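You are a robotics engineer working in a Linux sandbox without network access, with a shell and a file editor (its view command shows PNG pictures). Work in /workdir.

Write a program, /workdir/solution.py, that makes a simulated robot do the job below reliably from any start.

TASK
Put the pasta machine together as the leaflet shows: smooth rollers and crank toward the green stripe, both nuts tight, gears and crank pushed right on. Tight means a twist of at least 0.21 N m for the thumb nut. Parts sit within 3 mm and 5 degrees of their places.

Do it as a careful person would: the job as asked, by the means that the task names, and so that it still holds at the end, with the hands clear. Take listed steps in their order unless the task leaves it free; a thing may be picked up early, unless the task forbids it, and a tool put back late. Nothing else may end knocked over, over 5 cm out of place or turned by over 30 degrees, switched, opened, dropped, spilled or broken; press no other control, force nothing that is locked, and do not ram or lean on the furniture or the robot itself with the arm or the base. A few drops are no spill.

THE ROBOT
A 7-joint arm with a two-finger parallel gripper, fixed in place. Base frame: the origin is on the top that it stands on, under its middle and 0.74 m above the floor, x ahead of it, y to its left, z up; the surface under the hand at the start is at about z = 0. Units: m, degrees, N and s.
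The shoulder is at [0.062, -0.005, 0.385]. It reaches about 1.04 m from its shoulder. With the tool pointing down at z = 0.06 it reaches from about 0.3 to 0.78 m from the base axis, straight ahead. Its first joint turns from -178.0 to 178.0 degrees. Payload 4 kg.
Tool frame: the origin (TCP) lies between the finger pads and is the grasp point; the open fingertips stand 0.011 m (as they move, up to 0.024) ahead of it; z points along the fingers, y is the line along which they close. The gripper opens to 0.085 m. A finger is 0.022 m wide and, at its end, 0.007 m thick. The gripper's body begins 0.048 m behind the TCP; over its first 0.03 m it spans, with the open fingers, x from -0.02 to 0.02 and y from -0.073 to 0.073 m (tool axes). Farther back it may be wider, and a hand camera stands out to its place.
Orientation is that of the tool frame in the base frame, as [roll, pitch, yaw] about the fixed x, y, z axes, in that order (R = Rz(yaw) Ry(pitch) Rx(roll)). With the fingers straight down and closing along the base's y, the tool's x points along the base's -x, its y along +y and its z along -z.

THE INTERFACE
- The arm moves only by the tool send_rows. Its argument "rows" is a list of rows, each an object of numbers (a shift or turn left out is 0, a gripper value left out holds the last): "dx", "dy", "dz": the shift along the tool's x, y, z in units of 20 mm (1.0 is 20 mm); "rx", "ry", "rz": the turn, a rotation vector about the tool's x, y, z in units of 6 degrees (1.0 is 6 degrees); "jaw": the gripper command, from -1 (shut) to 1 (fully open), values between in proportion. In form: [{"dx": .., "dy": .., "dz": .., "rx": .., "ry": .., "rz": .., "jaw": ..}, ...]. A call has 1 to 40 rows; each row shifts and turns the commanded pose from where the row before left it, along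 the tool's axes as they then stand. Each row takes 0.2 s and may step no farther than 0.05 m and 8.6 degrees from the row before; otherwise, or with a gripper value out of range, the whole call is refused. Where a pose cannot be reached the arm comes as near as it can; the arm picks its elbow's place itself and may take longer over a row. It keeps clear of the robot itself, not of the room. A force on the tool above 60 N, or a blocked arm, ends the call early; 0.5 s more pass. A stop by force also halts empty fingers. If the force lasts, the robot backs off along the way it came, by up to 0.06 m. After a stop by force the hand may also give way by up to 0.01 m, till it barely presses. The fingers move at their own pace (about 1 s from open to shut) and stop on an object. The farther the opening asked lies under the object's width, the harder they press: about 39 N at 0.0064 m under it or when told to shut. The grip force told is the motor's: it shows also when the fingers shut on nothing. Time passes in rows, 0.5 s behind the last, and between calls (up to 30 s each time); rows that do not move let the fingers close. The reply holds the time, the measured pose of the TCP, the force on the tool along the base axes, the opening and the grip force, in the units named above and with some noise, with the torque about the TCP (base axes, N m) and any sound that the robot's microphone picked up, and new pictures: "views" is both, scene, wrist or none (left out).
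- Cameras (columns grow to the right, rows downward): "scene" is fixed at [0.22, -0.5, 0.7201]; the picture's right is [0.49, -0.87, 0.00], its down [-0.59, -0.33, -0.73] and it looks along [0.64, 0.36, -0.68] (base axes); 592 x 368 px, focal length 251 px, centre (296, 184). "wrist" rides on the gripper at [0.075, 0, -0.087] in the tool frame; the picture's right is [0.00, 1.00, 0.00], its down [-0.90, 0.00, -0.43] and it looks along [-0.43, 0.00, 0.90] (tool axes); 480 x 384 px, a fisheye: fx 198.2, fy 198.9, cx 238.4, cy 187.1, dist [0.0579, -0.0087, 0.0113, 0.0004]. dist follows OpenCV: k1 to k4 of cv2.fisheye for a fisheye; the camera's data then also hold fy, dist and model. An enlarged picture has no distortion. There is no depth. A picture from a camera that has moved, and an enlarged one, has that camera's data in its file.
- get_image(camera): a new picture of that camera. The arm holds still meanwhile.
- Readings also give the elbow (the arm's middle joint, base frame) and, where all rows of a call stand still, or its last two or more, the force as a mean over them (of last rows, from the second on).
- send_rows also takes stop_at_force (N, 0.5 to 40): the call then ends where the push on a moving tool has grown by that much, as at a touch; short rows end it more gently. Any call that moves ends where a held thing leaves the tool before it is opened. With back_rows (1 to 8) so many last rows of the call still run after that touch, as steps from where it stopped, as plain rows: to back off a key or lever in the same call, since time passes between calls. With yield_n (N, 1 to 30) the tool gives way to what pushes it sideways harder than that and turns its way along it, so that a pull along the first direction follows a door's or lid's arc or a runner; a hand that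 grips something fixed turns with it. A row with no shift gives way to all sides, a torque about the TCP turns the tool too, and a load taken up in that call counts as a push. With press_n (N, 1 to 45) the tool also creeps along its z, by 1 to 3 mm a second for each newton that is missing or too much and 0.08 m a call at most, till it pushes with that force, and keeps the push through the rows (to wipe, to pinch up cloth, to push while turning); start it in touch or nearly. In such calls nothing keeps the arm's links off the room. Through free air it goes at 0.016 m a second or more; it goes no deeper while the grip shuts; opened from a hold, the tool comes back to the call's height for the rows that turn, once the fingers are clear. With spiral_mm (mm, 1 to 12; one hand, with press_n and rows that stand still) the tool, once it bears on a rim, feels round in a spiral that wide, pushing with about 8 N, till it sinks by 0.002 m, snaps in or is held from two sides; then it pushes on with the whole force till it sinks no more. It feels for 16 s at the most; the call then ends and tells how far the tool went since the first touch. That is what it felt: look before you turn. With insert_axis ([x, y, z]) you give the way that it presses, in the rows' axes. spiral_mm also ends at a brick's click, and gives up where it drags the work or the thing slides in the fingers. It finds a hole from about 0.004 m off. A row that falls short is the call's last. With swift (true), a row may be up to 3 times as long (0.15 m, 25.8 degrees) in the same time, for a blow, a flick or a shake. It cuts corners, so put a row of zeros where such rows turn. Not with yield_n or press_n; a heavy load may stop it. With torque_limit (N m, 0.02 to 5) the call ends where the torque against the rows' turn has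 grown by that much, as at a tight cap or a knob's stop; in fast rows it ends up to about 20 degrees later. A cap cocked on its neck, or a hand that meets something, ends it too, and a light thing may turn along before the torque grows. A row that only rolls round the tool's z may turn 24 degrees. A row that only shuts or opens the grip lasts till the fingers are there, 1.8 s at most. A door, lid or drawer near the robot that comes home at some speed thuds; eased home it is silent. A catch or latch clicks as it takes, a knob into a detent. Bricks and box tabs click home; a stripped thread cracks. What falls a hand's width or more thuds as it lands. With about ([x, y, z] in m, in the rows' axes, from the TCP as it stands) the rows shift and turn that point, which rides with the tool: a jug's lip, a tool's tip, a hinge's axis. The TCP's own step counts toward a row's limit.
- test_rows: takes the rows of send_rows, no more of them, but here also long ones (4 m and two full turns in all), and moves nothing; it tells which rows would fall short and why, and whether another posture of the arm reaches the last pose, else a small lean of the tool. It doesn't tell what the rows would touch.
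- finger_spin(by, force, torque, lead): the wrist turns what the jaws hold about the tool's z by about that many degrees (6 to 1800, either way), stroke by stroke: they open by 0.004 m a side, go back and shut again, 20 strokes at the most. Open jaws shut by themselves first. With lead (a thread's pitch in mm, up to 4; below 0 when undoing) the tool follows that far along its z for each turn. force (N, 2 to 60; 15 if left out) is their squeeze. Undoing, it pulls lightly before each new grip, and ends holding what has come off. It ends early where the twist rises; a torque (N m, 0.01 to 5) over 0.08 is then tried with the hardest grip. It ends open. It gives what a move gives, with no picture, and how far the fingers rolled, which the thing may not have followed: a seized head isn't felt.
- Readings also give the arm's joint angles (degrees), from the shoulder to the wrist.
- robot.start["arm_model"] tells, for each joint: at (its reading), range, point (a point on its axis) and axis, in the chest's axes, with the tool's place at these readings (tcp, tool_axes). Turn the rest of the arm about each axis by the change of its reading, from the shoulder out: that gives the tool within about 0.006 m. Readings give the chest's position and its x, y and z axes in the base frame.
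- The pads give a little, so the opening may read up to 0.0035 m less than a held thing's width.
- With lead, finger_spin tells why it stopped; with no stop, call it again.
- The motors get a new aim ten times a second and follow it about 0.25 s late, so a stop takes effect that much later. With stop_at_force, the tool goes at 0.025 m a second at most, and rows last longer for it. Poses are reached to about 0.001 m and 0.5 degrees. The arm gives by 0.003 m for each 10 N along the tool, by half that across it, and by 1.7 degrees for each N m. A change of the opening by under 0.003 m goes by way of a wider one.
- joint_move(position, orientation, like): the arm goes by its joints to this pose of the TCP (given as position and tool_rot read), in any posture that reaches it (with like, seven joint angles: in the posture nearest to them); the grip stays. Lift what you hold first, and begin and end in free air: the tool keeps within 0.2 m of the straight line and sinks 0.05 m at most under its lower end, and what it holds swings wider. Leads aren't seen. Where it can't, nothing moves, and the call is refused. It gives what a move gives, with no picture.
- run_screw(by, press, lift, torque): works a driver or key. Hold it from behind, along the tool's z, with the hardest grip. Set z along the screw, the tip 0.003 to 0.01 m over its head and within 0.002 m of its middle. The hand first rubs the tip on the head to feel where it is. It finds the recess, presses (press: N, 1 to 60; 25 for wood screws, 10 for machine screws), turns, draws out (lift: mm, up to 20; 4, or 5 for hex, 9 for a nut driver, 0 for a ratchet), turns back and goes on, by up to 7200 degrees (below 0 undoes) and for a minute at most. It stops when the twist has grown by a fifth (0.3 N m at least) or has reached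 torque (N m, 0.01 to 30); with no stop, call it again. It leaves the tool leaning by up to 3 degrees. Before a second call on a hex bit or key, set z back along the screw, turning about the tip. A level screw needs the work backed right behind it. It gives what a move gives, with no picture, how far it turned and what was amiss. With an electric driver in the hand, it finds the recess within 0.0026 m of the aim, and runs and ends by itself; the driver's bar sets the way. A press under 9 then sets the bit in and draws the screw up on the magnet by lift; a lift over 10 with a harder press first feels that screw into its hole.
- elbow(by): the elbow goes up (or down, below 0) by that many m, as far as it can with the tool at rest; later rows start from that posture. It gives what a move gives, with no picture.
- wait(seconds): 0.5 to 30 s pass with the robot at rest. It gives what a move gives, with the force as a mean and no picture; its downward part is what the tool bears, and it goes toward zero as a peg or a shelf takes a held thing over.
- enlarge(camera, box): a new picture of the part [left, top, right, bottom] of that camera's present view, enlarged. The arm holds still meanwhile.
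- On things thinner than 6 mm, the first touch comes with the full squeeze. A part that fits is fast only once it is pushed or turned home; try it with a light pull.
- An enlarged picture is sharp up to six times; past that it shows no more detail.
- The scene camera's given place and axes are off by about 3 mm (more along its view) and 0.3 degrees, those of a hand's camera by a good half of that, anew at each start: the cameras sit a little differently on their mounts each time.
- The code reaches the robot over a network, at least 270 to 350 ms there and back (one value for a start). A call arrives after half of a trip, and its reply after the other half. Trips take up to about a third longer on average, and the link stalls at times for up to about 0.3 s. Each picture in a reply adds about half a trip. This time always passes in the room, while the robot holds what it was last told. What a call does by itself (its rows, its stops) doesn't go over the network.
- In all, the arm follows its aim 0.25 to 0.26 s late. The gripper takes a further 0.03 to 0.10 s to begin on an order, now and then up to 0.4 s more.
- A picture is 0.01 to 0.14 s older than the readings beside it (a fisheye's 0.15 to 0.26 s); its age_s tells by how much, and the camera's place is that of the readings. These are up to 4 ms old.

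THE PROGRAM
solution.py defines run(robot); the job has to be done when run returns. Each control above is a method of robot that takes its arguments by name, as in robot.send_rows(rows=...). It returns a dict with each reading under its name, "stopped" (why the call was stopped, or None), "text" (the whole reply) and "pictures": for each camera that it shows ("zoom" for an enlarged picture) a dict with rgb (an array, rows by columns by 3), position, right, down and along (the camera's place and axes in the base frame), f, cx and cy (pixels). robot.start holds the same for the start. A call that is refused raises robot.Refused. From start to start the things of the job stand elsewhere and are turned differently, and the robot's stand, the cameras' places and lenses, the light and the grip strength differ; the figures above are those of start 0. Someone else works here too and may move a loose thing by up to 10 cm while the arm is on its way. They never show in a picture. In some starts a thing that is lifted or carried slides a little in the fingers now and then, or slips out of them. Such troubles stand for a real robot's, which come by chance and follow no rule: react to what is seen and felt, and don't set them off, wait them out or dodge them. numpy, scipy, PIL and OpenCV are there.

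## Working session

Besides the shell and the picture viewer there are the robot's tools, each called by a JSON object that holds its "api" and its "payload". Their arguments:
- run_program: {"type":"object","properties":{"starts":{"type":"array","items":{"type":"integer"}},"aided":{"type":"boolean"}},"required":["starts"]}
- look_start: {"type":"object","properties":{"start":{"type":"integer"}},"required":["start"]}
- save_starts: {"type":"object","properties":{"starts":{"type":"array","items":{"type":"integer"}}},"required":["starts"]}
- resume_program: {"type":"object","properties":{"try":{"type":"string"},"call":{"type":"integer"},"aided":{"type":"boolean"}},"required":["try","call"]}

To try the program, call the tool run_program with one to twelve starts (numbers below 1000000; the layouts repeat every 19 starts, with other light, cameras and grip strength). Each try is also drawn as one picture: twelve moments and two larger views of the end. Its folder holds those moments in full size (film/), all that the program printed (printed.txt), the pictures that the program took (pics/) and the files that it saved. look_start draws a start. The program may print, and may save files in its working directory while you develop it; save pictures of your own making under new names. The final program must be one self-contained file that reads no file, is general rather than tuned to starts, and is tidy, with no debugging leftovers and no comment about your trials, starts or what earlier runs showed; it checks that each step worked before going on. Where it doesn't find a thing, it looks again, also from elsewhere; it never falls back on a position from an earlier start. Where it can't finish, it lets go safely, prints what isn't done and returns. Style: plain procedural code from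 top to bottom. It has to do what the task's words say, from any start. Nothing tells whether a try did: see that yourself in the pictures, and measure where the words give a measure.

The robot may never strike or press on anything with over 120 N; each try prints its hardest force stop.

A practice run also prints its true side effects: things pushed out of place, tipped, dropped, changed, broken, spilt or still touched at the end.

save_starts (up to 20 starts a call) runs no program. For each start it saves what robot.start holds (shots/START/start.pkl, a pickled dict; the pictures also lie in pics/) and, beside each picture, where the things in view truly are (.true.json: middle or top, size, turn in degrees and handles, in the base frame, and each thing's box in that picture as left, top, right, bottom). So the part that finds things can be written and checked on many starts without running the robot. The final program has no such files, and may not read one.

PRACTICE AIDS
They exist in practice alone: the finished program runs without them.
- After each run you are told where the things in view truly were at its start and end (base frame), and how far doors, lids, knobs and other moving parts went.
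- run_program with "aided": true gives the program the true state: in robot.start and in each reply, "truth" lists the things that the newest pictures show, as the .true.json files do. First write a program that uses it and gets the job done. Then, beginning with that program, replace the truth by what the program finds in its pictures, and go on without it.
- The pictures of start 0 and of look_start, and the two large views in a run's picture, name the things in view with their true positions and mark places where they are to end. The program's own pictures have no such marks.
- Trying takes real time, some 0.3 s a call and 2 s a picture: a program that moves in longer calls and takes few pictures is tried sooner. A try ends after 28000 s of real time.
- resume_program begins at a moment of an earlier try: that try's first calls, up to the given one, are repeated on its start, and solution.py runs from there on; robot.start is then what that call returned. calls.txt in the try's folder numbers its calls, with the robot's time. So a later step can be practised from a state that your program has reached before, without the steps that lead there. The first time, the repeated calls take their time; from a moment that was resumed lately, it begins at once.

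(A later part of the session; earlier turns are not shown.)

```bash
cd /workdir && cat src/e_see.py src/f_machine.py
```

```text
# ---------------------------------------------------------------- pictures, and fitting shapes to their edges

def view_of(picture):
    axes = Rotation.from_matrix(np.stack([picture["right"], picture["down"], picture["along"]], 1)).as_matrix()
    tones = cv2.GaussianBlur(np.sqrt(picture["rgb"].astype(np.float32) + 4) * 10, (0, 0), 0.7)
    return {"told": pose(picture["position"], axes), "f": np.array([picture["f"], picture.get("fy", picture["f"])]),
            "middle": np.array([picture["cx"], picture["cy"]]) - 0.5, "dist": picture.get("dist"),
            "rgb": picture["rgb"], "tones": tones, "gap": S["gap"]}


def hues_only(view):
    """The view with brightness left out, so that glints and shadows make no edges."""
    logs = np.log(cv2.GaussianBlur(view["rgb"].astype(np.float32), (0, 0), 1.0) + 10)
    return dict(view, tones=150 * (logs - logs.mean(2, keepdims=True)))


def camera_of(view):
    return view["told"] @ twist(S["mount"])


def tool_of(view):
    return view["told"] @ inv(CAMERA)


def project(view, points):
    """Pixels of points given in the camera's own axes."""
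    if view["dist"] is None:
        return view["f"] * points[..., :2] / np.maximum(points[..., 2:], 1e-3) + view["middle"]
    off = np.linalg.norm(points[..., :2], axis=-1, keepdims=True) + 1e-9
    angle = np.arctan2(off, points[..., 2:])
    bent = angle * (1 + sum(k * angle ** (2 * i + 2) for i, k in enumerate(view["dist"])))
    return view["f"] * points[..., :2] * bent / off + view["middle"]


def inside(view, pixels, border=3):
    height, width = view["rgb"].shape[:2]
    return np.all((pixels > border) & (pixels < np.array([width, height]) - 1 - border), axis=-1)


def sample(image, pixels):
    pixels = pixels.astype(np.float32)
    return cv2.remap(image, pixels[..., 0], pixels[..., 1], cv2.INTER_LINEAR, borderMode=cv2.BORDER_REPLICATE)


def photograph(points, name="zoom"):
    """An enlarged picture from the hand's camera that takes in the given points."""
    pixels = project(S["lens"], apply(inv(S["tool"] @ CAMERA), points))
    low, high = np.clip(pixels.min(0), 20, [400, 320]), np.clip(pixels.max(0), 60, [460, 364])
    distance = np.linalg.norm(apply(inv(S["tool"] @ CAMERA), points).mean(0))
    middle, half = (low + high) / 2, np.maximum((high - low) / 2 + 4, np.array([38, 30]) * max(1, 0.3 / distance))
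    frame = np.clip(np.r_[middle - half, middle + half], 0, [480, 384, 480, 384])
    picture = S["robot"].enlarge(camera="wrist", box=[int(v) for v in frame])["pictures"]["zoom"]
    keep(name, picture)
    return view_of(picture)


def corners_of(shape, T, margin=0.0):
    boxes = np.array(shape["boxes"]) + np.array([[-margin], [margin]])
    pick = np.indices((2, 2, 2)).reshape(3, -1).T
    return apply(T, boxes[:, pick, np.arange(3)].reshape(-1, 3))


def outline(shape, eye, step):
    """Points along a shape's edges as seen from the eye, and the edges' directions there."""
    lines = list(shape["lines"])
    for a, b, radius in shape["rods"]:
        axis = unit(b - a)
        out = eye - a - axis * ((eye - a) @ axis)
        sine = radius / max(np.linalg.norm(out), radius * 1.01)
        for side in (-1, 1):
            offset = radius * (unit(out) * sine + side * np.cross(axis, unit(out)) * np.sqrt(1 - sine**2))
            lines.append((a + offset, b + offset))
    points, directions = [], []
    for a, b in lines:
        n = max(1, int(np.linalg.norm(b - a) / step))
        points.append(a + np.outer((np.arange(n) + 0.5) / n, b - a))
        directions.append(np.tile(unit(b - a), (n, 1)))
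    for middle, axis, radius in shape["rings"]:
        u, v = across(axis)
        angles = np.linspace(0, 2 * np.pi, max(24, int(9 * radius / step)), endpoint=False)
        points.append(middle + radius * (np.outer(np.cos(angles), u) + np.outer(np.sin(angles), v)))
        directions.append(np.outer(-np.sin(angles), u) + np.outer(np.cos(angles), v))
    return np.vstack(points), np.vstack(directions)


def hidden(points, eye, solids, shrink=0.0003):
    result = np.zeros(len(points), bool)
    for normals, offsets in solids:
        rate = (eye - points) @ normals.T
        t = (offsets - shrink - points @ normals.T) / np.where(np.abs(rate) < 1e-12, 1e-12, rate)
        enter, leave = np.where(rate < 0, t, 0).max(1), np.where(rate >= 0, t, 1).min(1)
        result |= np.maximum(enter, 0) < np.minimum(leave, 1)
    return result


def behind_hand(view, points):
    to_tool = inv(tool_of(view))
    solids = [box_solid(b) for b in finger_boxes(view["gap"]) + [box((-20, 20), (-70, 70), (-90, -48))]]
    return hidden(apply(to_tool, points), apply(to_tool, camera_of(view)[:3, 3]), solids, -0.001)


def visible_edges(shape, T, view, others=(), step=0.002):
    """The points of a shape's edges that a view shows, in the shape's axes, with their directions."""
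    eye = camera_of(view)[:3, 3]
    points, directions = outline(shape, apply(inv(T), eye), step)
    world = apply(T, points)
    seen = inside(view, project(view, apply(inv(camera_of(view)), world)))
    seen &= ~hidden(points, apply(inv(T), eye), shape["solids"]) & ~behind_hand(view, world)
    for other in others:
        back = inv(other["pose"])
        seen &= ~hidden(apply(back, world), apply(back, eye), SHAPES[other["kind"]]["solids"])
    return points[seen], directions[seen]


def pixels_and_normals(view, T, points, directions):
    to_camera = inv(camera_of(view)) @ T
    pixels = project(view, apply(to_camera, points))
    along = unit(project(view, apply(to_camera, points + directions * 1e-4)) - pixels)
    return pixels, along[:, ::-1] * [1, -1]


def nearest_edges(view, pixels, normals, reach):
    """For each pixel, how far along its normal the likeliest edge lies, and how strong that is."""
    steps = np.arange(-np.ceil(reach) - 1.5, np.ceil(reach) + 1.6, 0.5)
    line = pixels[:, None] + steps[:, None] * normals[:, None]
    along = normals[:, None, ::-1] * [1, -1]
    profile = sum(sample(view["tones"], line + k * along) for k in (-1.5, 0, 1.5)) / 3
    slope = np.linalg.norm(profile[:, 2:] - profile[:, :-2], axis=2)
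    before, here, after, steps = slope[:, :-2], slope[:, 1:-1], slope[:, 2:], steps[2:-2]
    score = np.where((here >= before) & (here >= after), np.sqrt(here) * np.exp(-(steps / reach) ** 2), 0)
    at = np.arange(len(score)), score.argmax(1)
    bend = np.minimum(before[at] - 2 * here[at] + after[at], -1e-6)
    return steps[at[1]] + 0.25 * np.clip((before[at] - after[at]) / bend, -1, 1), np.where(score[at] > 0, here[at], 0)


ON_TABLE = np.eye(6)[[0, 1, 5]]


def fit(shape, T, views, free=ON_TABLE, others=(), reaches=(8, 5, 3, 2, 2), calibrate=False, give=0.01):
    """Move a shape along the free twists till its edges lie on those in the views.

    Returns the pose and the share of its edges that were found.
    """
    spread = np.where(np.abs(free[:, :3]).max(1) > 0.5, give, 15 * give)
    if calibrate:
        spread = np.r_[spread, [0.0015] * 3, [0.003] * 3]
    gone = np.r_[np.zeros(len(free)), S["mount"] if calibrate else []]
    share = 0.0
    for reach in reaches:
        slopes, misses, strengths = [], [], []
        for view in views:
            points, directions = visible_edges(shape, T, view, others)
            if len(points) < 4:
                continue
            pixels, normals = pixels_and_normals(view, T, points, directions)
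            miss, strength = nearest_edges(view, pixels, normals, reach)
            to_camera = inv(camera_of(view)) @ T
            moved = [to_camera @ twist(way * 1e-5) for way in free]
            if calibrate:
                moved += [twist(-way * 1e-5) @ to_camera for way in np.eye(6)]
            slopes.append(np.stack([((project(view, apply(M, points)) - pixels) * normals).sum(1) / 1e-5 for M in moved], 1))
            misses.append(miss)
            strengths.append(strength)
        if not slopes:
            return T, 0.0
        J, miss, strength = np.vstack(slopes), np.concatenate(misses), np.concatenate(strengths)
        x = np.zeros(len(spread))
        for _ in range(6):
            weight = np.clip((strength - 2) / 8, 0, 1) / (1 + ((miss - J @ x) / (reach / 4)) ** 2) / (reach / 2) ** 2
            x = np.linalg.solve(J.T @ (J * weight[:, None]) + np.diag(spread**-2.0), J.T @ (weight * miss) - gone / spread**2)
        gone = gone + x
        T = T @ twist(x[:len(free)] @ free)
        if calibrate:
            S["mount"] = gone[-6:]
        share = np.mean((np.abs(miss - J @ x) < 1.3) & (strength > 4))
    return T, share


def fit_close(kind, T, view, free, others=(), give=0.01):
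    """Fit a part to a near view; a gear first by its outline, then tooth by tooth."""
    if kind not in TEETH:
        return fit(SHAPES[kind], T, [view], free, others, give=give)
    T = fit(SHAPES[kind], T, [hues_only(view)], free, others, (16, 10, 6, 4), give=3 * give)[0]
    shape = max(TEETH[kind], key=lambda shape: fit(shape, T, [view], free, others, (4, 2), give=give)[1])
    return fit(shape, T, [view], free, others, (4, 3, 2, 2), give=give)


def look_from(target, distance, lowest=0.0, heading_near=None, slant=25):
    """A clear, reachable tool pose whose camera looks down on the target, best one first."""
    world = obstacles()
    toward_robot = np.degrees(np.arctan2(SHOULDER[1] - target[1], SHOULDER[0] - target[0]))
    now = joints_for(S["tool"], 12)
    options = []
    for lean in (0, 12, -12, 24, -24, 36):
        outward = turn(Z, toward_robot) @ turn(Y, lean) @ turn(Z, -toward_robot)
        for back in sorted({0, lean / 2, lean}, key=abs):
            if abs(back) > slant:
                continue
            eye = target + apply(turn(Z, toward_robot) @ turn(Y, back), Z * distance)
            for yaw in range(0, 360, 15):
                T = outward @ turn(Z, yaw) @ DOWN
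                T[:3, 3] = eye - T[:3, :3] @ CAMERA[:3, 3]
                sight = unit(apply(inv(T @ CAMERA), target))
                q = joints_for(T)
                if q is None or T[2, 3] < lowest or abs(sight[0]) > 0.35 or not -0.5 < sight[1] < -0.15:
                    continue
                if heading_near is None:
                    swing = abs(q[6] - (0 if now is None else now[6])) / 12
                else:
                    swing = abs((heading(T) - heading_near + 180) % 360 - 180) / 2
                options.append((abs(lean) / 2 + abs(back) + swing, T))
    for cost, T in sorted(options, key=lambda option: option[0]):
        if clearance(moving_boxes(T, S["gap"]), world) > 0.022:
            return T
    return None


# ---------------------------------------------------------------- finding the machine's base

def green_stripes(view, camera):
    """Poses that the base would have for each green strip in a view, the likeliest first."""
    x, y = np.meshgrid(np.arange(0.15, 0.95, 0.002), np.arange(-0.65, 0.65, 0.002))
    points = apply(inv(camera), np.stack([x, y, np.full_like(x, 0.01)], -1))
    pixels = project(view, points)
    top = sample(view["rgb"], pixels).astype(np.float32) + 8
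    seen = inside(view, pixels) & (points[..., 2] > 0.1)
    green = np.log(top[..., 1] / np.maximum(top[..., 0], top[..., 2])) * seen
    mask = cv2.morphologyEx((green > 0.08).astype(np.uint8), cv2.MORPH_CLOSE, np.ones((15, 15), np.uint8))
    count, labels = cv2.connectedComponents(mask)
    found = []
    for label in range(1, count):
        spots = np.c_[x[labels == label], y[labels == label]]
        if len(spots) < 40:
            continue
        sizes, axes = np.linalg.eigh(np.cov(spots.T))
        width, length = np.sqrt(12 * np.abs(sizes))
        if width > 0.035 or not 0.07 < length < 0.16:
            continue
        sides = []
        for flip in (0, 180):
            T = flat(*spots.mean(0), np.degrees(np.arctan2(axes[1, 1], axes[0, 1])) + flip) @ shift(y=0.068)
            plate = apply(T, [(a, b, 0.01) for a in np.linspace(-0.06, 0.06, 7) for b in np.linspace(-0.04, 0.04, 7)])
            sides.append((np.median(sample(view["rgb"], project(view, apply(inv(camera), plate))[None])[..., 0]), flip, T))
        found.append((abs(length - 0.12), min(sides)[2]))
    return [T for error, T in sorted(found, key=lambda item: item[0])]


def slide_to_edges(shape, T, views, ranges, free=ON_TABLE, others=(), blur=2.0):
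    """Try a grid of small moves; returns the poses whose edges lie on more contrast than those next to them, best first."""
    grid = np.stack(np.meshgrid(*ranges, indexing="ij"), -1).reshape(-1, len(ranges))
    ways = grid @ free
    spins = Rotation.from_rotvec(ways[:, 3:]).as_matrix()
    score = np.zeros(len(grid))
    for view in views:
        points, directions = visible_edges(shape, T, view, others, 0.003)
        if len(points) < 4:
            continue
        every = max(1, len(points) // 200)
        points, directions = points[::every], directions[::every]
        normals = pixels_and_normals(view, T, points, directions)[1]
        moved = np.einsum("gij,nj->gni", spins, points) + ways[:, None, :3]
        pixels = project(view, apply(inv(camera_of(view)) @ T, moved))
        doubled = np.stack([normals[:, 0] ** 2 - normals[:, 1] ** 2, 2 * normals[:, 0] * normals[:, 1]], 1)
        score += (sample(cv2.GaussianBlur(edge_field(view["tones"]), (0, 0), blur), pixels) * doubled).sum(2).mean(1)
    peaks = np.nonzero(maximum_filter(score.reshape([len(steps) for steps in ranges]), 3).ravel() == score)[0]
    return [T @ twist(ways[i]) for i in peaks[np.argsort(-score[peaks])][:4]]


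def edge_field(tones):
    """Each pixel's edge as a vector at twice the angle of its normal; strong edges all count alike."""
    gx, gy = cv2.Sobel(tones, cv2.CV_32F, 1, 0) / 8, cv2.Sobel(tones, cv2.CV_32F, 0, 1) / 8
    xx, yy, xy = (gx * gx).sum(2), (gy * gy).sum(2), (gx * gy).sum(2)
    return np.stack([xx - yy, 2 * xy], -1) / (xx + yy + 25)[..., None]


def span(half, step):
    return np.arange(-round(half / step), round(half / step) + 1) * step


def find_base():
    """Find the base by its stripe, then fit it and the camera's mounting to views from all round."""
    shape = SHAPES["base"]
    follow([lifted(S["tool"], max(0.41 - S["tool"][2, 3], 0))])
    for spot in ((0.5, 0), (0.45, 0.3), (0.45, -0.3), (0.65, 0)):
        T = look_from(np.r_[spot, 0], 0.48, 0.38)
        if T is None or not swing_to(T):
            continue
        wide = S["robot"].get_image(camera="wrist")["pictures"]["wrist"]
        keep("wide", wide)
        guesses = green_stripes(view_of(wide), camera_of(view_of(wide)))
        scene = view_of(S["robot"].start["pictures"]["scene"])
        for guess in (guesses[:2] + green_stripes(scene, scene["told"])[:1]):
            T = look_from(guess[:3, 3], 0.44, 0.33)
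            if T is None:
                continue
            travel(T)
            view = photograph(corners_of(shape, guess, 0.03), "base")
            guess = (green_stripes(view, camera_of(view)) + [guess])[0]
            view = hues_only(view)
            guess = slide_to_edges(shape, guess, [view], (span(0.012, 0.002), span(0.008, 0.002), span(0.07, 0.014)))[0]
            guess, share = fit(shape, guess, [view])
            log("base guess", fmt(guess), share)
            if share > 0.35:
                return guess
    raise Trouble("the base with its green stripe was not found")


def calibrate(guess):
    shape = SHAPES["base"]
    views = []
    azimuth = np.degrees(np.arctan2(guess[1, 3], guess[0, 3] - SHOULDER[0]))
    for swing in (-135, -45, 45, 135) if S["joints"][6] < 0 else (135, 45, -45, -135):
        travel(flat(*guess[:2, 3], azimuth + swing - 180, 0.24) @ DOWN @ shift(x=-0.03))
        send([{"dz": 0.0}] * 2)
        views.append(photograph(apply(guess, [(x, y, 0.01) for x in (-0.11, 0.11) for y in (-0.08, 0.08)]), "cal"))
        for side in (-1, 1):
            views.append(photograph(apply(guess, [(0.08 * side, 0, 0.16)]), "caltip"))
    T, share = fit(shape, guess, [hues_only(view) for view in views[::3]], reaches=(12, 8, 5, 3), calibrate=True)
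    T, share = fit(shape, T, views, reaches=(4, 3, 2.5, 2, 2), calibrate=True)
    log("cal", fmt(T), share, S["mount"][:3] * 1000, np.degrees(S["mount"][3:]))
    return T
```

```bash
cd /workdir && cat src/g_survey.py src/g_zstray.py src/dbg.py
```

```text
# ---------------------------------------------------------------- finding the loose parts
# The pictures are spread out on a level plane and searched for each part's colour and outline.

CELL = 0.002
COUNTS = {"frame": 2, "chute": 1, "smooth": 2, "grooved": 2, "bar": 2, "tie": 1, "nut": 2, "gear": 4, "crank": 1,
          "leaflet": 1}
# For each kind: the level to look at, its patches (colour, x range, y range or colour, radius), the yaws to try.
LOOKS = {"frame": (120, [("red", (-9, 9), (-62, 62))], range(0, 180, 5)),
         "chute": (4, [("grey", (-64, 64), (-55, 55))], range(0, 180, 5)),
         "smooth": (12, [("metal", (-71, 71), (-12, 12)), ("metal", (-108, 108), (-4, 4))], range(0, 180, 3)),
         "grooved": (12, [("metal", (-108, 108), (-4, 4)), ("brass", (-71, 71), (-12, 12))], range(0, 180, 3)),
         "bar": (20, [("dark", (-8, 8), (-62, 62))], range(0, 180, 5)),
         "tie": (12, [("metal", (-94, 94), (-9, 9))], range(0, 180, 3)),
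         "nut": (12, [("brass", 14), ("hole", 4)], [0]),
         "gear": (12, [("ivory", 11), ("hole", 4)], [0]),
         "wheel": (20, [("ivory", (-7, 7), (-11, 11))], range(0, 180, 15)),
         "crank": (12, [("metal", (0, 28), (-10, 10)), ("metal", (23, 28), (10, 78)), ("any", (28, 78), (60, 80))],
                   range(0, 360, 6)),
         "leaflet": (4, [("metal", (-210, 210), (0, 40))], range(-20, 21, 2))}


def open_sight(view):
    """Where a view is not taken up by the hand, the robot's stand or the machine."""
    camera = camera_of(view)
    columns, rows = np.meshgrid(np.arange(0, view["rgb"].shape[1], 4) + 1.5, np.arange(0, view["rgb"].shape[0], 4) + 1.5)
    rays = np.dstack([(np.dstack([columns, rows]) - view["middle"]) / view["f"], np.ones_like(rows)]).reshape(-1, 3)
    far = apply(camera, 1.5 * unit(rays))
    blocked = behind_hand(view, far) | hidden(far, camera[:3, 3], [box_solid(b) for b in STAND], -0.002)
    for part in S["parts"]:
        if part["fitted"]:
            back = inv(part["pose"])
            blocked |= hidden(apply(back, far), apply(back, camera[:3, 3]), SHAPES[part["kind"]]["solids"], -0.003)
    return cv2.resize(1 - blocked.reshape(rows.shape).astype(np.float32), view["rgb"].shape[1::-1]) > 0.99


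def spread_out(views, sights, window, height):
    """The views as one picture of a level plane in the machine's axes, and where that was seen."""
    x, y = np.meshgrid(np.arange(*window[0], CELL), np.arange(*window[1], CELL))
    points = apply(S["table"], np.dstack([x, y, np.full_like(x, height)]))
    total, weights = np.zeros(x.shape + (3,)), np.zeros(x.shape)
    for view, sight in zip(views, sights):
        local = apply(inv(camera_of(view)), points)
        pixels = project(view, local)
        rim = cv2.distanceTransform(np.pad(sight[1:-1, 1:-1], 1).astype(np.uint8), cv2.DIST_L2, 3)
        steep = (camera_of(view)[2, 3] - height) / np.linalg.norm(local, axis=2)
        weight = np.clip(sample(rim, pixels) / 15, 0, 1) ** 2 * (local[..., 2] > 0.05) * steep**40
        total += weight[..., None] * sample(cv2.GaussianBlur(view["rgb"], (0, 0), 0.7), pixels)
        weights += weight
    return (total / (weights[..., None] + 1e-30)).astype(np.float32), weights > 1e-14


def ramp(value, low, high):
    return np.clip((value - low) / (high - low), 0, 1)


def colours(plan, seen):
    """How well each spot fits each colour, judged against the wood round it."""
    r, g, b = np.moveaxis(np.log(plan + 6), 2, 0)
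    tints = np.dstack([r - g, g - b, g])
    warm = seen & (r - b > 0.2) & (r - g < 0.45)
    if "wood" not in S:
        S["wood"] = np.median(tints[warm], axis=0)
    off = np.abs(tints - S["wood"])
    wood = (seen & (off[..., 0] < 0.09) & (off[..., 1] < 0.13)).astype(np.float32)
    share = cv2.blur(wood, (45, 45))[..., None]
    tints = tints - (cv2.blur(tints * wood[..., None], (45, 45)) + 0.01 * S["wood"]) / (share + 0.01)
    redder, yellower, lighter = np.moveaxis(tints * seen[..., None], 2, 0)
    red, grey = ramp(redder, 0.3, 0.6), ramp(-redder - yellower, 0.1, 0.3)
    dark = grey * ramp(-lighter, 0.35, 0.75)
    hole = ramp(cv2.blur(g, (9, 9)) - g, 0.05, 0.3)
    return {"red": red, "grey": grey, "dark": dark, "metal": grey - 0.6 * dark, "hole": hole, "any": np.ones_like(g),
            "brass": ramp(yellower, 0.15, 0.4) * ramp(yellower - redder, 0, 0.2),
            "ivory": ramp(-redder, 0.04, 0.12) * ramp(lighter, -0.35, -0.05)}


def layers_of(views, window):
    """For each level, the colours and the edges in a window of the table."""
    layers = {"corner": np.array(window)[:, 0]}
    sights = [open_sight(view) for view in views]
    for level in (4, 12, 20, 120):
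        plan, seen = spread_out(views, sights, window, level * MM)
        edges = edge_field(np.sqrt(plan + 4) * 10) * cv2.erode(seen * 1.0, np.ones((5, 5)))[..., None]
        layers[level] = dict(colours(plan, seen), straight=edges[..., 0], slanted=edges[..., 1], seen=seen)
    layers[120]["red"] *= layers[12]["red"]
    return layers


def stencils(patches, yaw, cell):
    """Weights for each colour (for it inside its patches, against it round the part) and for the outline."""
    half = int((max(np.hypot(np.abs(p[1]).max(), np.abs(p[-1]).max()) for p in patches) + 12) / cell)
    steps = np.arange(-half, half + 1) * cell
    x, y, _ = np.moveaxis(np.dstack(np.meshgrid(steps, steps, [0])) @ turn(Z, yaw)[:3, :3], 2, 0)
    inner, beyond = {}, np.full(x.shape, 1e3)
    for colour, *size in patches:
        if len(size) == 1:
            out = np.hypot(x, y) - size[0]
        else:
            out = np.maximum(np.maximum(size[0][0] - x, x - size[0][1]), np.maximum(size[1][0] - y, y - size[1][1]))
        inner = {name: np.minimum(weight, ramp(out, -1, 1)) for name, weight in inner.items()}
        inner[colour] = np.maximum(inner.get(colour, 0), ramp(-out, -1, 1))
        beyond = np.minimum(beyond, out)
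    rim = ramp(beyond, 1, 3) * ramp(-beyond, -11, -9)
    named = [name for name in inner if name != "any"]
    shares = np.sqrt([inner[name].sum() for name in named])
    tints = {name: share / shares.sum() * (inner[name] / inner[name].sum() - (name != "hole") * rim / rim.sum())
             for name, share in zip(named, shares)}
    gy, gx = np.gradient(ramp(beyond, -cell / 2, cell / 2))
    length = (gx * gx + gy * gy).sum()
    return tints, {"straight": (gx * gx - gy * gy) / length, "slanted": 2 * gx * gy / length}


def likeness(layers, kind, yaws):
    """For each spot of the window, how much it looks like the kind at its best yaw; that yaw; the spots' spacing."""
    level, patches, every_yaw = LOOKS[kind]
    coarse = len(every_yaw) > 1
    images = {name: (cv2.pyrDown(image) if coarse else cv2.GaussianBlur(image, (0, 0), 0.6))
              for name, image in ((name, image.astype(np.float32)) for name, image in layers[level].items())}
    best, best_yaw = np.zeros(images["seen"].shape), np.zeros(images["seen"].shape)
    for yaw in yaws:
        tint, edge = (sum(cv2.filter2D(images[name], -1, weights.astype(np.float32), borderType=cv2.BORDER_CONSTANT)
                          for name, weights in group.items())
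                      for group in stencils(patches, yaw, CELL / MM * (1 + coarse)))
        score = np.sqrt(np.clip(tint, 0, 1) * np.clip(edge + 0.15, 0, 1))
        best_yaw[score > best] = yaw
        best = np.maximum(best, score)
    return best, best_yaw, CELL * (1 + coarse)


def candidates(layers, kind):
    """The likeliest places of a kind in the window, as (score, kind, pose)."""
    best, best_yaw, cell = likeness(layers, kind, LOOKS[kind][2])
    found = []
    while best.max() > 0.3 and len(found) < 60:
        row, column = np.unravel_index(best.argmax(), best.shape)
        T = flat(*(layers["corner"] + cell * np.array([column, row])), best_yaw[row, column])
        found.append((best[row, column], kind, S["table"] @ T))
        cv2.circle(best, (int(column), int(row)), int(0.02 / cell), 0, -1)
    return found


def footprint(kind, T):
    """A part's boxes pressed flat on the table, to tell whether two things would be in one place."""
    boxes = np.array(SHAPES[kind]["boxes"][:1 if kind == "leaflet" else None])
    boxes[:, :, 2] = 0, 0.02
    return placed(T, boxes)


def family(kind):
    return "gear" if kind == "wheel" else kind


def choose(found, wanted, present):
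    """The best of the candidates that are wanted and lie where nothing else does."""
    taken = [footprint(part["kind"], part["pose"]) for part in present]
    chosen = []
    for score, kind, T in sorted(found, key=lambda item: (item[1] != "leaflet", -item[0])):
        if sum(family(part["kind"]) == family(kind) for part in chosen) < wanted.get(family(kind), 0):
            if clearance(footprint(kind, T), joined(taken)) > -0.004:
                chosen.append({"kind": kind, "pose": T, "score": score, "fitted": False})
                taken.append(footprint(kind, T))
    return chosen


def middle_of(part):
    corners = corners_of(SHAPES[part["kind"]], part["pose"])
    return (corners.min(0) + corners.max(0)) / 2


def others_than(part):
    near = [other for other in S["parts"] if np.linalg.norm(other["pose"][:2, 3] - part["pose"][:2, 3]) < 0.25]
    return [other for other in near if other is not part and other is not S["held"]]


def free_on_table(kind):
    return ON_TABLE[:2] if kind in ("nut", "gear") else ON_TABLE


def refine(part, views):
    """Fit a part on the table to views from afar; returns the share of its edges that they show."""
    shape, others, free = SHAPES[part["kind"]], others_than(part), free_on_table(part["kind"])
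    starts = [part["pose"]] + [part["pose"] @ turn(Z, 90)] * (part["kind"] == "chute")
    if len(free) == 3:
        reach = 0.012 if part["kind"] == "chute" else 0.006
        ranges = span(reach, 0.002), span(reach, 0.002), span(0.06, 0.015)
        starts = [slide_to_edges(shape, T, views, ranges, free, others, 1.5)[0] for T in starts]
    part["pose"], share = max((fit(shape, T, views, free, others, (4, 3, 2, 2)) for T in starts), key=lambda result: result[1])
    return share


def views_of(part, views):
    """The two views that look most steeply down on a part."""
    middle = middle_of(part)
    showing = [view for view in views if inside(view, project(view, apply(inv(camera_of(view)), middle)), 10)]
    return sorted(showing, key=lambda view: unit(middle - camera_of(view)[:3, 3])[2])[:2]


def look_at_table(spot, half, height=0.44, name="survey"):
    """A picture from above of the table round a spot, or None where the hand cannot get over it."""
    out = spot[:2] - SHOULDER[:2]
    for nearest in (0.32, 0.4):
        for swing in (0, -15, 15):
            aim = SHOULDER * [1, 1, 0] + apply(turn(Z, swing), np.r_[unit(out), 0]) * max(np.linalg.norm(out), nearest)
            T = look_from(aim, height, height - 0.12)
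            if T is not None:
                travel(T)
                around = np.arange(12) * np.pi / 6
                return photograph(spot + half * np.c_[np.cos(around), np.sin(around), 0 * around], name)
    return None


def take_stock(views):
    """Replace the list of loose things by what the views show."""
    fitted = [part for part in S["parts"] if part["fitted"]]
    wanted = {kind: count - sum(family(part["kind"]) == kind for part in fitted) for kind, count in COUNTS.items()}
    layers = layers_of(views, ((-0.62, 0.62), (-0.3, 0.34)))
    loose = choose([item for kind in LOOKS if wanted[family(kind)] for item in candidates(layers, kind)], wanted, fitted)
    S["parts"] = fitted + loose
    for part in loose:
        if part["kind"] != "leaflet":
            refine(part, views_of(part, views))


def survey(offset=0.0):
    """Look over the whole table and list what lies on it."""
    set_gap(0.085)
    spots = [(x, -0.15) for x in (-0.39, -0.13, 0.13, 0.39)] + [(x, 0.13) for x in (0.39, 0.13, -0.13, -0.39)]
    views = [look_at_table(apply(S["table"], (x + offset, y + offset / 2, 0)), 0.2) for x, y in spots]
    take_stock([view for view in views if view is not None])


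def still_there(layers, part):
    """Whether the colours and edges round a part's last known place show it there; true where that is out of sight."""
    T = inv(S["table"]) @ part["pose"]
    corners = apply(inv(S["table"]), corners_of(SHAPES[part["kind"]], part["pose"]))[:, :2]
    columns, rows = np.round((corners - layers["corner"]) / CELL).astype(int).T
    seen = layers[12]["seen"]
    if min(columns.min(), rows.min()) < 0 or columns.max() >= seen.shape[1] or rows.max() >= seen.shape[0]:
        return True
    if seen[rows, columns].mean() < 0.9:
        return True
    score, _, cell = likeness(layers, part["kind"], [heading(T)])
    column, row = np.round((T[:2, 3] - layers["corner"]) / cell).astype(int)
    log("   still", part["kind"], "%.2f" % score[max(row - 1, 0):row + 2, max(column - 1, 0):column + 2].max())
    return score[max(row - 1, 0):row + 2, max(column - 1, 0):column + 2].max() > 0.33


def look_again(part):
    """Look down on a part and its neighbours and follow any that were moved; returns the view, or None if one is lost."""
    middle = middle_of(part) * [1, 1, 0]
    view = look_at_table(middle, 0.19, 0.38, "again")
    if view is None:
        return None
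    x, y, _ = apply(inv(S["table"]), middle)
    layers = layers_of([view], ((x - 0.22, x + 0.22), (y - 0.22, y + 0.22)))
    near = [other for other in S["parts"] if not other["fitted"] and other["kind"] != "leaflet"
            and np.linalg.norm(middle_of(other)[:2] - middle[:2]) < 0.15]
    for other in near:
        in_the_open = not any(hidden(apply(inv(o["pose"]), [middle_of(other)]), apply(inv(o["pose"]), camera_of(view)[:3, 3]),
                                     SHAPES[o["kind"]]["solids"], -0.012)[0] for o in others_than(other))
        if (other is part or in_the_open) and not still_there(layers, other):
            found = choose(candidates(layers, other["kind"]), {family(other["kind"]): 1}, [o for o in S["parts"] if o is not other])
            log("   moved", other["kind"], [(f["score"], fmt(f["pose"])) for f in found])
            if not found or found[0]["score"] < 0.42:
                return None
            other["pose"] = found[0]["pose"]
            refine(other, [view])
    return view


# ---------------------------------------------------------------- finding a part that has fallen, however it lies

def views_round(spot, half):
    """Pictures of the space round a spot from above and from the sides that the hand can get to."""
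    T = next(filter(lambda T: T is not None, (look_from(spot, far, 0.23) for far in (0.33, 0.38, 0.44))), None)
    views = []
    for move in [] if T is None else ((0, 0), (0, -0.17), (0.15, 0), (0, 0.17), (-0.1, 0)):
        for share in (1, 0.6):
            U = lifted(shift(*T[:2, :2] @ move * share) @ T, 0.001)
            if joints_for(U) is not None and clearance(moving_boxes(U, S["gap"]), obstacles()) > 0.022:
                travel(U)
                views.append(photograph(corners_of({"boxes": [np.array([[-half] * 3, [half] * 3]) * [1, 1, 0.4]]}, shift(*spot)), "round"))
                break
    return views


import pickle, time as _time
DBG = {"pics": {}, "n": 0, "calls": 0, "t0": _time.time()}
np.set_printoptions(precision=4, suppress=True, linewidth=200)
def log(*a):
    with open("log.txt", "a") as f:
        print(*a, file=f)
def fmt(T):
    return "(%.1f %.1f %.1f | %.1f %.1f %.1f)" % (*(T[:3, 3] * 1000), *Rotation.from_matrix(T[:3, :3]).as_euler("xyz", degrees=True))
def trace(reply):
    T = inv(S["machine"]) @ S["tool"] if "machine" in S else S["tool"]
    R = S["machine"][:3, :3] if "machine" in S else np.eye(3)
    known = ("time_s", "position", "tool_rot", "contact_force", "wrist_torque", "finger_gap", "grasp_force", "joint angles", "elbow", "chest", "joints allow", "mean force")
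    extra = [l for l in reply["text"].split("\n") if not l.startswith(known)]
    extra = [l.replace("the force on the tool changed by as much as was asked", "FORCE").split("; the commanded pose")[0].replace("out of reach, approached as far as the arm can", "short") for l in extra]
    log("    #%d t%.0f" % (DBG["calls"], reply["time_s"]), fmt(T @ DOWN), "F", np.round(S["force"] @ R, 1), "M", np.round(np.array(reply["wrist_torque"]) @ R, 2), "g%.1f/%.0f" % (S["gap"] * 1000, reply["grasp_force"]), "q", *np.round(S["joints"]).astype(int), *extra)
def keep(name, pic, **more):
    DBG["n"] += 1
    DBG["pics"]["%03d_%s" % (DBG["n"], name)] = dict(pic, tool=S["tool"], gap=S["gap"], grip=S.get("grip") if S.get("held") else None,
        parts=[dict(p) for p in S["parts"]], held=S["held"] and S["held"]["kind"], **more)
def dump():
    DBG["pics"]["info"] = {"mount": S["mount"], "machine": S.get("machine"), "wood": S.get("wood"), "truth": S["robot"].start.get("truth")}
    pickle.dump(DBG["pics"], open("pics.pkl", "wb"))
    pickle.dump(DBG.get("marks", {}), open("marks.pkl", "wb"))
def mark(name):
    state = {k: v for k, v in S.items() if k not in ("robot", "reply")}
    state["lens"] = {k: v for k, v in S["lens"].items() if k not in ("rgb", "tones")}
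    DBG.setdefault("marks", {})[name] = (DBG["calls"], pickle.dumps(state))
    log("== MARK", name, "call", DBG["calls"], "real %.0f" % (_time.time() - DBG["t0"]))
class Counted:
    def __init__(self, robot): self._r = robot
    def __getattr__(self, name):
        f = getattr(self._r, name)
        if name in ("start", "Refused"): return f
        def g(**k):
            DBG["calls"] += 1
            return f(**k)
        return g
def restore(robot):
    import base64
    S["robot"] = Counted(robot)
    if "RESUME" not in globals(): return None
    S.update(pickle.loads(base64.b64decode(RESUME[2]))); DBG["calls"] = RESUME[1]
    return RESUME[0]
def snap(name, point=(0, 0, 0.11), half=0.14):
    v = S["scene"]
    px = project(v, apply(inv(v["told"]), apply(S["machine"], point))); d = np.linalg.norm(apply(inv(v["told"]), apply(S["machine"], point)))
    h = half / d * v["f"][0]
    reply = S["robot"].enlarge(camera="scene", box=[int(max(px[0]-h,0)), int(max(px[1]-h,0)), int(min(px[0]+h,592)), int(min(px[1]+h,368))])
    keep(name, reply["pictures"]["zoom"], truth=reply.get("truth"))
    if "crank" in name: log("   truth", [t for t in (reply.get("truth") or []) if "crank" in str(t)])
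```

```bash
cd /workdir && cat src/h_plan.py src/i_hand.py
```

```text
# ---------------------------------------------------------------- choosing how to hold a part
# A grasp is the tool's pose in the part's axes, with the width held and a cost.
# It tilts about the line along which the fingers close, and leans across that line.

TILTS = (0, 10, -10, 20, -20, 30, -30, 38, -38, 45, -45, 52, -52)
BACK, OPEN, FLOOR = 0.06, 0.008, 1.6
PAD = np.stack(np.meshgrid(span(0.011, 0.001), [0], np.arange(-0.03, 0.0005, 0.001)), -1).reshape(-1, 3)


def grasp(cost, width, tip):
    return {"cost": cost, "width": width * MM, "pose": tip @ shift(z=-fingertip(width * MM))}


def pinch(cost, width, x, y, yaw, tilt, low, high, lean=0):
    """A grasp on two flat sides, with the pads bearing between two heights round x, y (mm)."""
    G = turn(Z, yaw) @ turn(X, lean) @ DOWN @ turn(Y, tilt)
    pad = apply(G, PAD)
    rise = low * MM - pad[:, 2].min() + abs(G[2, 1]) * ((width * MM + OPEN) / 2 + 0.007)
    bearing = pad[pad[:, 2] + rise <= max(high * MM, pad[:, 2].min() + rise)].mean(0)
    return [grasp(cost + abs(tilt) + 4 * abs(lean), width, shift(x * MM - bearing[0], y * MM - bearing[1], rise) @ G)]


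def clasp(cost, width, x, y, yaw, tilt, past, lean=0):
    """A grasp on something round that lies along x, with the fingertips about so many mm past its axis, if there is one."""
    radius = width / 2 * MM
    G = turn(Z, yaw) @ DOWN @ turn(Y, tilt)
    pad = apply(G, PAD)
    slant = 0.008 * abs(G[0, 2])
    deep = min(past * MM + slant, radius - FLOOR * MM - (radius + OPEN / 2 + 0.007) * abs(np.sin(np.radians(lean))))
    if deep < 0.0035 + slant / 2:
        return []
    rise = -deep - pad[:, 2].min()
    bearing = pad[np.abs(pad[:, 2] + rise) < 0.001].mean(0)
    tip = shift(x * MM, y * MM, radius) @ turn(X, lean) @ shift(-bearing[0], 0, rise) @ G
    return [grasp(cost + abs(tilt) + abs(lean), width, tip)]


def tipping(cost, yaw, tilt):
    """A slanting grasp on a gear that keeps the fingers off the table, lying as well as on its rim."""
    G = DOWN @ turn(Y, tilt)
    sine, cosine = np.abs(G[[0, 2], 2])
    tip = shift(np.sign(G[0, 2]) * (12 - FLOOR - 11 * cosine) * MM, 0, (FLOOR + 11 * sine) * MM)
    return dict(grasp(cost, 24, turn(Z, yaw) @ tip @ G), lying=ON_RIM @ turn(Z, 180 * (G[0, 2] < 0) - yaw))


def by_cost(ways):
    return sorted(ways, key=lambda way: way["cost"])


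def grasps(kind):
    """The ways to hold a part so that it can be fitted, the cheapest first."""
    ways = []
    for tilt in TILTS:
        for yaw in (0, 180):
            if kind == "frame":
                ways += pinch(0, 16, 0, 0, yaw + 90, tilt, 100, 124) + pinch(8, 16, 0, 0, yaw + 90, tilt, 108, 124)
            elif kind == "bar":
                ways += pinch(0, 16, 0, 0, yaw + 90, tilt, 14.8, 22.5)
            elif kind == "tie":
                ways += pinch(0, 18, 0, 0, yaw, tilt, FLOOR, 10)
            elif kind == "chute":
                for x in (0, -12, 12, -24, 24):
                    ways += pinch(abs(x), 12, x, 0, yaw, tilt, 47, 62)
            elif kind in ("smooth", "grooved"):
                for lean in (0, -9, 9):
                    ways += clasp(0, 24, 0, 0, yaw, tilt, 6, lean) + clasp(2, 24, 0, 0, yaw, tilt, 4, lean)
            elif kind == "nut" and tilt == 0:
                for more in range(0, 180, 18):
                    ways += pinch(0, 27.7, 0, 0, yaw + more, tilt, 3, 14)
            elif kind == "wheel" and tilt == 0:
                ways += clasp(0, 24, -11.5, 0, yaw, 0, 5) + clasp(0, 24, 11.5, 0, yaw, 0, 5)
            elif kind == "crank" and (-tilt if yaw else tilt) in (0, 10, 20):
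                ways += clasp(0 if tilt else 18, 20, 60, 70, yaw, tilt, 6)
    return by_cost(ways)


def shifting_grasps(kind):
    """All the ways to hold a part that only has to go to another spot of the table."""
    sides = {"tie": (18, 0, 1.3, 10), "bar": (16, 90, 10, 22.5), "frame": (16, 90, 100, 124)}
    ways = grasps(kind)
    for tilt in TILTS:
        for yaw in (0, 180):
            if kind in sides:
                width, turned, low, high = sides[kind]
                for lean in (6, -6, 11, -11):
                    ways += pinch(40, width, 0, 0, yaw + turned, tilt, low, high, lean)
            elif kind in ("nut", "gear"):
                for more in range(0, 180, 18):
                    ways += pinch(0, 27.7 if kind == "nut" else 24, 0, 0, yaw + more, tilt, FLOOR, 14)
            elif kind == "wheel":
                ways += clasp(0, 24, 0, 0, yaw, tilt, 6) + pinch(5, 14, 0, 0, yaw + 90, tilt, 6, 22)
            elif kind == "crank":
                for y in (25, 35, 45):
                    ways += pinch(abs(y - 35) / 3, 5, 25.5, y, yaw + 90, tilt, 4, 16.5)
                for x, y in ((5, 0), (10, 0), (48, 70), (64, 70)):
                    ways += clasp(5, 20, x, y, yaw, tilt, 6)
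            elif kind in ("smooth", "grooved"):
                for x, lean in ((-25, 0), (25, 0), (0, 14), (0, -14)):
                    ways += clasp(20, 24, x, 0, yaw, tilt, 6, lean)
    return by_cost(ways)


def astride_fin():
    """Poses and openings with which the fingers stand loosely on both sides of the chute's fin, the least slanting first."""
    for lean in (0, 15, -15, 22, -22, 29, -29, 36, -36):
        gap, slope = 0.024 + abs(lean) * 0.0002, np.radians(lean)
        for tilt in (0, 15, -15, 30, -30):
            height = 0.044 + gap / 2 * abs(np.sin(slope)) + 0.011 * abs(np.sin(np.radians(tilt)))
            for yaw in (0, 180):
                tip = shift(0, 0.006 * np.tan(slope), height) @ turn(X, lean) @ turn(Z, yaw) @ DOWN @ turn(Y, tilt)
                yield tip @ shift(z=-fingertip(gap)), gap


def room_for(poses, gap, world):
    """The least clearance of the empty hand at the poses, or -1 where the arm cannot take one of them."""
    if any(joints_for(T) is None for T in poses):
        return -1
    room = 0.04
    for T in poses:
        room = min(room, clearance(moving_boxes(T, gap, False), world))
        if room < 0.001:
            break
    return room


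def room_to_pick(kind, place, way, world):
    T = place @ way["pose"]
    way_in = [T, T @ shift(z=-0.015), T @ shift(z=-0.035), T @ shift(z=-BACK), shift(z=0.025) @ T]
    room = room_for(way_in, way["width"] + OPEN, world)
    if room < 0.001 or kind not in ("chute", "crank"):
        return room
    return min(room, clearance(placed(T, hand_boxes(way["width"] + OPEN)), placed(place, SHAPES[kind]["boxes"])))


def room_to_put(goal, hold, world):
    T = goal["pose"] @ hold.get("lying", np.eye(4)) @ hold["pose"]
    way = [shift(*(goal["entry"] * k)) @ T for k in (1, 0.5, 0.15, 0)] + [shift(*move) @ T for move in goal.get("onward", [])[::3]]
    return room_for(way + [way[-1] @ shift(z=-0.02), way[-1] @ shift(z=-0.04)], hold["width"] + 0.006, world)


def best_way(part, ways, goals):
    """The cheapest grasp and goal with room at both ends, or None."""
    world = obstacles(part)
    pairs = sorted((way["cost"] + goal["cost"], i, j) for i, way in enumerate(ways) for j, goal in enumerate(goals))
    at_pick, best = {}, None
    for cost, i, j in pairs:
        if best is not None and cost >= best[0]:
            break
        if i not in at_pick:
            at_pick[i] = room_to_pick(part["kind"], part["pose"], ways[i], world)
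        if at_pick[i] < 0.001:
            continue
        room = room_to_put(goals[j], ways[i], world)
        if room >= 0.001:
            ends = part["pose"], goals[j]["pose"] @ ways[i].get("lying", np.eye(4))
            first, last = (joints_for(T @ ways[i]["pose"]) for T in ends)
            cost += max(0.003 - min(room, at_pick[i]), 0) * 2000 + max(abs(first[6]), abs(last[6]), 130) / 8 - 130 / 8
            if best is None or cost < best[0]:
                best = cost, ways[i], dict(goals[j], pose=ends[1], spot=goals[j]["pose"])
    return None if best is None else best[1:]


def can_pick(kind, place, ways, world):
    return any(room_to_pick(kind, place, way, world) >= 0.001 for way in ways)


def suited(kind, goals, world):
    """The cheaper grasps with which a part can be brought to one of the goals."""
    ways = []
    for way in grasps(kind):
        if ways and way["cost"] > ways[0]["cost"] + 25:
            break
        if any(room_to_put(goal, way, world) >= 0.001 for goal in goals):
            ways.append(way)
    return ways


def goal_at(x, y, z, turned, entry, cost=0.0):
    """A place on the machine (mm, its axes) and the way back out of it, from where the part is brought in."""
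    return {"pose": S["machine"] @ shift(x * MM, y * MM, z * MM) @ turned, "cost": cost,
            "entry": S["machine"][:3, :3] @ np.array(entry) * MM}


def room_on_table(points, world):
    """How far each point of the table is from the nearest thing and from the table's front edge."""
    room = apply(inv(S["table"]), points)[..., 1] + 0.245
    for middle, axes, half in zip(*world):
        if middle[2] > 0:
            beyond = np.abs((points - middle * [1, 1, 0]) @ axes.T) - half
            room = np.minimum(room, np.linalg.norm(np.maximum(beyond, 0), axis=-1))
    return room


def way_to_free_spot(part, holds, kind, ways, world):
    """One of the holds, and a goal on the open table from which the part, then of that kind, can be taken in one of the ways."""
    around = obstacles(part)
    holds = [hold for hold in holds if room_to_pick(part["kind"], part["pose"], hold, around) >= 0.001]
    near = part["pose"][:3, 3]
    x, y = np.meshgrid(span(0.55, 0.005), span(0.3, 0.005))
    room = room_on_table(apply(S["table"], np.dstack([x, y, 0 * x])), world).astype(np.float32)
    rim = outline(SHAPES[kind], Z, 0.01)[0] * [1, 1, 0]
    spots = np.stack(np.meshgrid(span(0.44, 0.02), span(0.2, 0.02), [0]), -1).reshape(-1, 3)
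    middles = apply(S["table"], spots)
    out = np.linalg.norm(middles[:, :2] - SHOULDER[:2], axis=1)
    options = []
    for yaw in range(0, 360, 30):
        points = spots[:, None] + apply(turn(Z, yaw), rim - rim.mean(0))
        least = sample(room, (points[..., :2] + [0.55, 0.3]) / 0.005).min(1)
        costs = 250 * np.maximum(0.07 - least, 0) + 40 * np.abs(out - 0.46) + 10 * np.linalg.norm(middles - near, axis=1)
        options += [(costs[i], yaw, i) for i in np.nonzero((least > 0.012) & (out > 0.26) & (out < 0.7))[0]]
    goals, tried = [], []
    for cost, yaw, i in sorted(options) if holds and ways else []:
        if len(goals) == 30 or len(tried) == 900:
            break
        if all(yaw != other or np.linalg.norm(spots[i] - spot) > 0.05 for other, spot in tried):
            tried.append((yaw, spots[i]))
            goal = {"pose": S["table"] @ flat(*spots[i, :2], yaw) @ shift(*-rim.mean(0)), "entry": Z * 0.03, "cost": cost}
            if can_pick(kind, goal["pose"], ways, world) and any(room_to_put(goal, hold, around) >= 0.001 for hold in holds):
                goals.append(goal)
    return best_way(part, holds, goals)


# ---------------------------------------------------------------- taking, checking and letting go

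def loose_parts(kind):
    return [part for part in S["parts"] if part["kind"] == kind and not part["fitted"]]


def take(part, way):
    """Grip a part from the table and lift it; returns whether it is in the hand."""
    kind, G = part["kind"], way["pose"]
    set_gap(way["width"] + OPEN)
    travel(part["pose"] @ G @ shift(z=-BACK))
    before = part["pose"]
    close = photograph(corners_of(SHAPES[kind], before, 0.012), "close_" + kind)
    seen, share = fit_close(kind, before, close, free_on_table(kind), others_than(part))
    log("  close", kind, fmt(inv(before) @ seen), "%.2f" % share)
    if share < 0.4 or apart(before, seen)[0] > 0.005:
        return False
    part["pose"] = seen
    T = seen @ G
    if follow([T @ shift(z=-0.035), T], rest=1, stop_at_force=6) and apart(S["tool"], T)[0] > 0.002:
        follow([T @ shift(z=-BACK)])
        return False
    off = untwist(inv(S["tool"]) @ T) * [1, 0, 1, 0, 1, 0]
    set_gap(0)
    S["held"], S["grip"], S["width"] = part, twist(off) @ inv(G), way["width"]
    if holding():
        follow([shift(z=0.025) @ S["tool"]], step=0.008)
    if holding():
        return True
    let_go(0.02)
    return False


def let_go(opening=0.006):
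    """Open the fingers a little and draw them back."""
    set_gap(S["width"] + opening)
    S["held"] = None
    follow([S["tool"] @ shift(z=-0.04)], step=0.012)


def check_grip():
    """Measure from a picture how the held part sits between the fingers; returns whether it has slid."""
    kind, T = S["held"]["kind"], S["tool"] @ S["grip"]
    deepest = {"frame": 0.026, "chute": 0.016}.get(kind, 0.006)
    view = photograph(corners_of(SHAPES[kind], T, 0.008), "held_" + kind)
    pads = inv(T) @ tool_of(view) @ shift(z=fingertip(S["gap"]) - 0.006)
    x, y, z = pads[:3, :3].T
    free = np.array([np.r_[x, 0, 0, 0], np.r_[z, 0, 0, 0], np.r_[np.cross(pads[:3, 3], y), y]])
    others = others_than(S["held"])
    seen, share = fit_close(kind, T, view, free, others, 0.0003)
    ranges = span(0.012, 0.001), np.arange(-0.002, deepest, 0.001), span(0.24, 0.02)
    starts = [T] + ([] if kind in TEETH else slide_to_edges(SHAPES[kind], T, [view], ranges, free, others, 2.5))
    moved, better = max((fit_close(kind, start, view, free, others, 0.002) for start in starts), key=lambda result: result[1])
    log("  held", kind, fmt(inv(pads) @ inv(T) @ seen @ pads), "%.2f" % share, fmt(inv(pads) @ inv(T) @ moved @ pads), "%.2f" % better)
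    if better > share + 0.1:
        seen, share = moved, better
    slid = untwist(inv(pads) @ inv(T) @ seen @ pads)
    if share < 0.45 or (abs(slid[0]) < 0.0012 and abs(slid[2]) < 0.002 and abs(slid[4]) < np.radians(1.5)):
        return False
    S["grip"] = inv(tool_of(view)) @ seen
    log("  SLID")
    return True


def entry_of(goal):
    return shift(*goal["entry"]) @ goal["pose"] @ inv(S["grip"])


def bring(goal):
    """Carry the held part to where it enters its goal."""
    travel(entry_of(goal))
    check_grip()
    settle(entry_of(goal))


def set_down(goal):
    """Put the held part on the table."""
    bring(goal)
    follow([shift(z=0.004) @ goal["pose"] @ inv(S["grip"])], step=0.005, stop_at_force=4)
    follow([shift(z=-0.001) @ goal["pose"] @ inv(S["grip"])], step=0.001, stop_at_force=2)
    part = S["held"]
    let_go(OPEN)
    part["pose"] = goal["spot"]


def in_sight(part):
    """Look at a part anew; returns whether it was seen well."""
    view = look_again(part)
    return view is not None and refine(part, [view]) > 0.35


def shift_aside(part, ways, world):
    """Move a part to a free spot from which it can be taken in one of the ways; returns whether that could be tried."""
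    kind = part["kind"]
    plan = way_to_free_spot(part, shifting_grasps(kind), kind, ways, world)
    log("stage", kind, plan and (fmt(plan[0]["pose"] @ DOWN), fmt(inv(S["machine"]) @ plan[1]["pose"])))
    if plan is not None and take(part, plan[0]):
        set_down(plan[1])
    return plan is not None


def stand_up(part, ways, world):
    """Tip a gear onto its rim at a free spot; returns whether that could be tried."""
    slants = [tipping(cost, yaw, tilt) for tilt, cost in ((-50, 0), (-44, 4), (42, 10), (48, 10)) for yaw in range(0, 360, 20)]
    plan = way_to_free_spot(part, slants, "wheel", ways, world)
    log("stand", plan and (fmt(plan[0]["pose"] @ DOWN), fmt(inv(S["machine"]) @ plan[1]["spot"])))
    if plan is not None and take(part, plan[0]):
        set_down(plan[1])
        part["kind"] = "wheel"
    return plan is not None


def slide_chute(part, ways, world):
    """Slide the chute over the table by its fin till it can be taken; returns whether that could be tried."""
    options = [(far * side, grips) for grips in (ways, grasps("chute")) for far in np.arange(0.03, 0.22, 0.015) for side in (1, -1)]
    for far, grips in options:
        path = [part["pose"] @ shift(y=k) for k in np.linspace(0, far, 7)]
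        eaves = [apply(T, [(x, y, 0) for x in span(0.064, 0.016) for y in (-0.055, 0.055)]) for T in path[1:]]
        ends = [path[-1] @ shift(y=-k * np.sign(far)) for k in (0, 0.012)]
        if room_on_table(np.array(eaves), world).min() < 0.004 or not all(can_pick("chute", T, grips, world) for T in ends):
            continue
        for G, gap in astride_fin():
            hands = [T @ G for T in path]
            if room_for(hands + [hands[k] @ shift(z=-BACK) for k in (0, -1)], gap, world) < 0.004:
                continue
            log("stage drag%d" % (far * 1000), fmt(G @ DOWN))
            set_gap(gap)
            travel(hands[0] @ shift(z=-BACK))
            if not follow([hands[0]], step=0.005, stop_at_force=5):
                follow([hands[-1]], step=0.005, stop_at_force=12)
                part["pose"] = shift(*(S["tool"] - hands[0])[:2, 3]) @ part["pose"] @ shift(y=-0.005 * np.sign(far))
            follow([S["tool"] @ shift(z=-0.04)], step=0.012)
            return True
    return False


def clear_round(part):
    """Shift the nearest loose neighbour well away from a part; returns whether that could be tried."""
    own = footprint(part["kind"], part["pose"])
    kept_free = placed(shift(*middle_of(part)[:2]), [box((-220, 220), (-220, 220), (0, 2))])
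    near = [other for other in others_than(part) if not other["fitted"] and other["kind"] != "leaflet"]
    near.sort(key=lambda other: (clearance(own, footprint(other["kind"], other["pose"])), apart(other["pose"], part["pose"])[0]))
    for other in near[:3]:
        easy = [way for way in shifting_grasps(other["kind"]) if way["cost"] < 15]
        if in_sight(other) and shift_aside(other, easy, joined([obstacles(other), kept_free])):
            return True
    return False


def fetch(kind, goals):
    """Take a part of a kind so that it can go to one of the goals, by way of a free spot if need be; returns that goal."""
    awkward = []
    for attempt in range(10):
        parts = loose_parts(kind) + (loose_parts("gear") if kind == "wheel" else [])
        parts.sort(key=lambda part: (part["kind"] != kind, np.linalg.norm(part["pose"][:2, 3] - goals[0]["pose"][:2, 3])))
        parts = [part for part in parts if not any(part is other for other in awkward)]
        if not parts or not in_sight(parts[0]):
            survey(0.02 * (attempt % 3))
            continue
        part, world = parts[0], obstacles(parts[0])
        plan = best_way(part, grasps(kind), goals) if part["kind"] == kind else None
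        log("plan", kind, fmt(inv(S["machine"]) @ part["pose"]), plan and (fmt(plan[0]["pose"] @ DOWN), fmt(inv(S["machine"]) @ plan[1]["pose"])))
        if plan is not None:
            if take(part, plan[0]):
                return plan[1]
            continue
        ways = suited(kind, goals, world)
        if part["kind"] == "gear":
            tried = stand_up(part, ways, world) or shift_aside(part, shifting_grasps("gear")[:1], world)
        else:
            tried = shift_aside(part, ways, world) or kind == "chute" and slide_chute(part, ways, world)
        if not tried and (len(parts) > 1 or not clear_round(part)):
            awkward.append(part)
    raise Trouble("it could not be taken")
```

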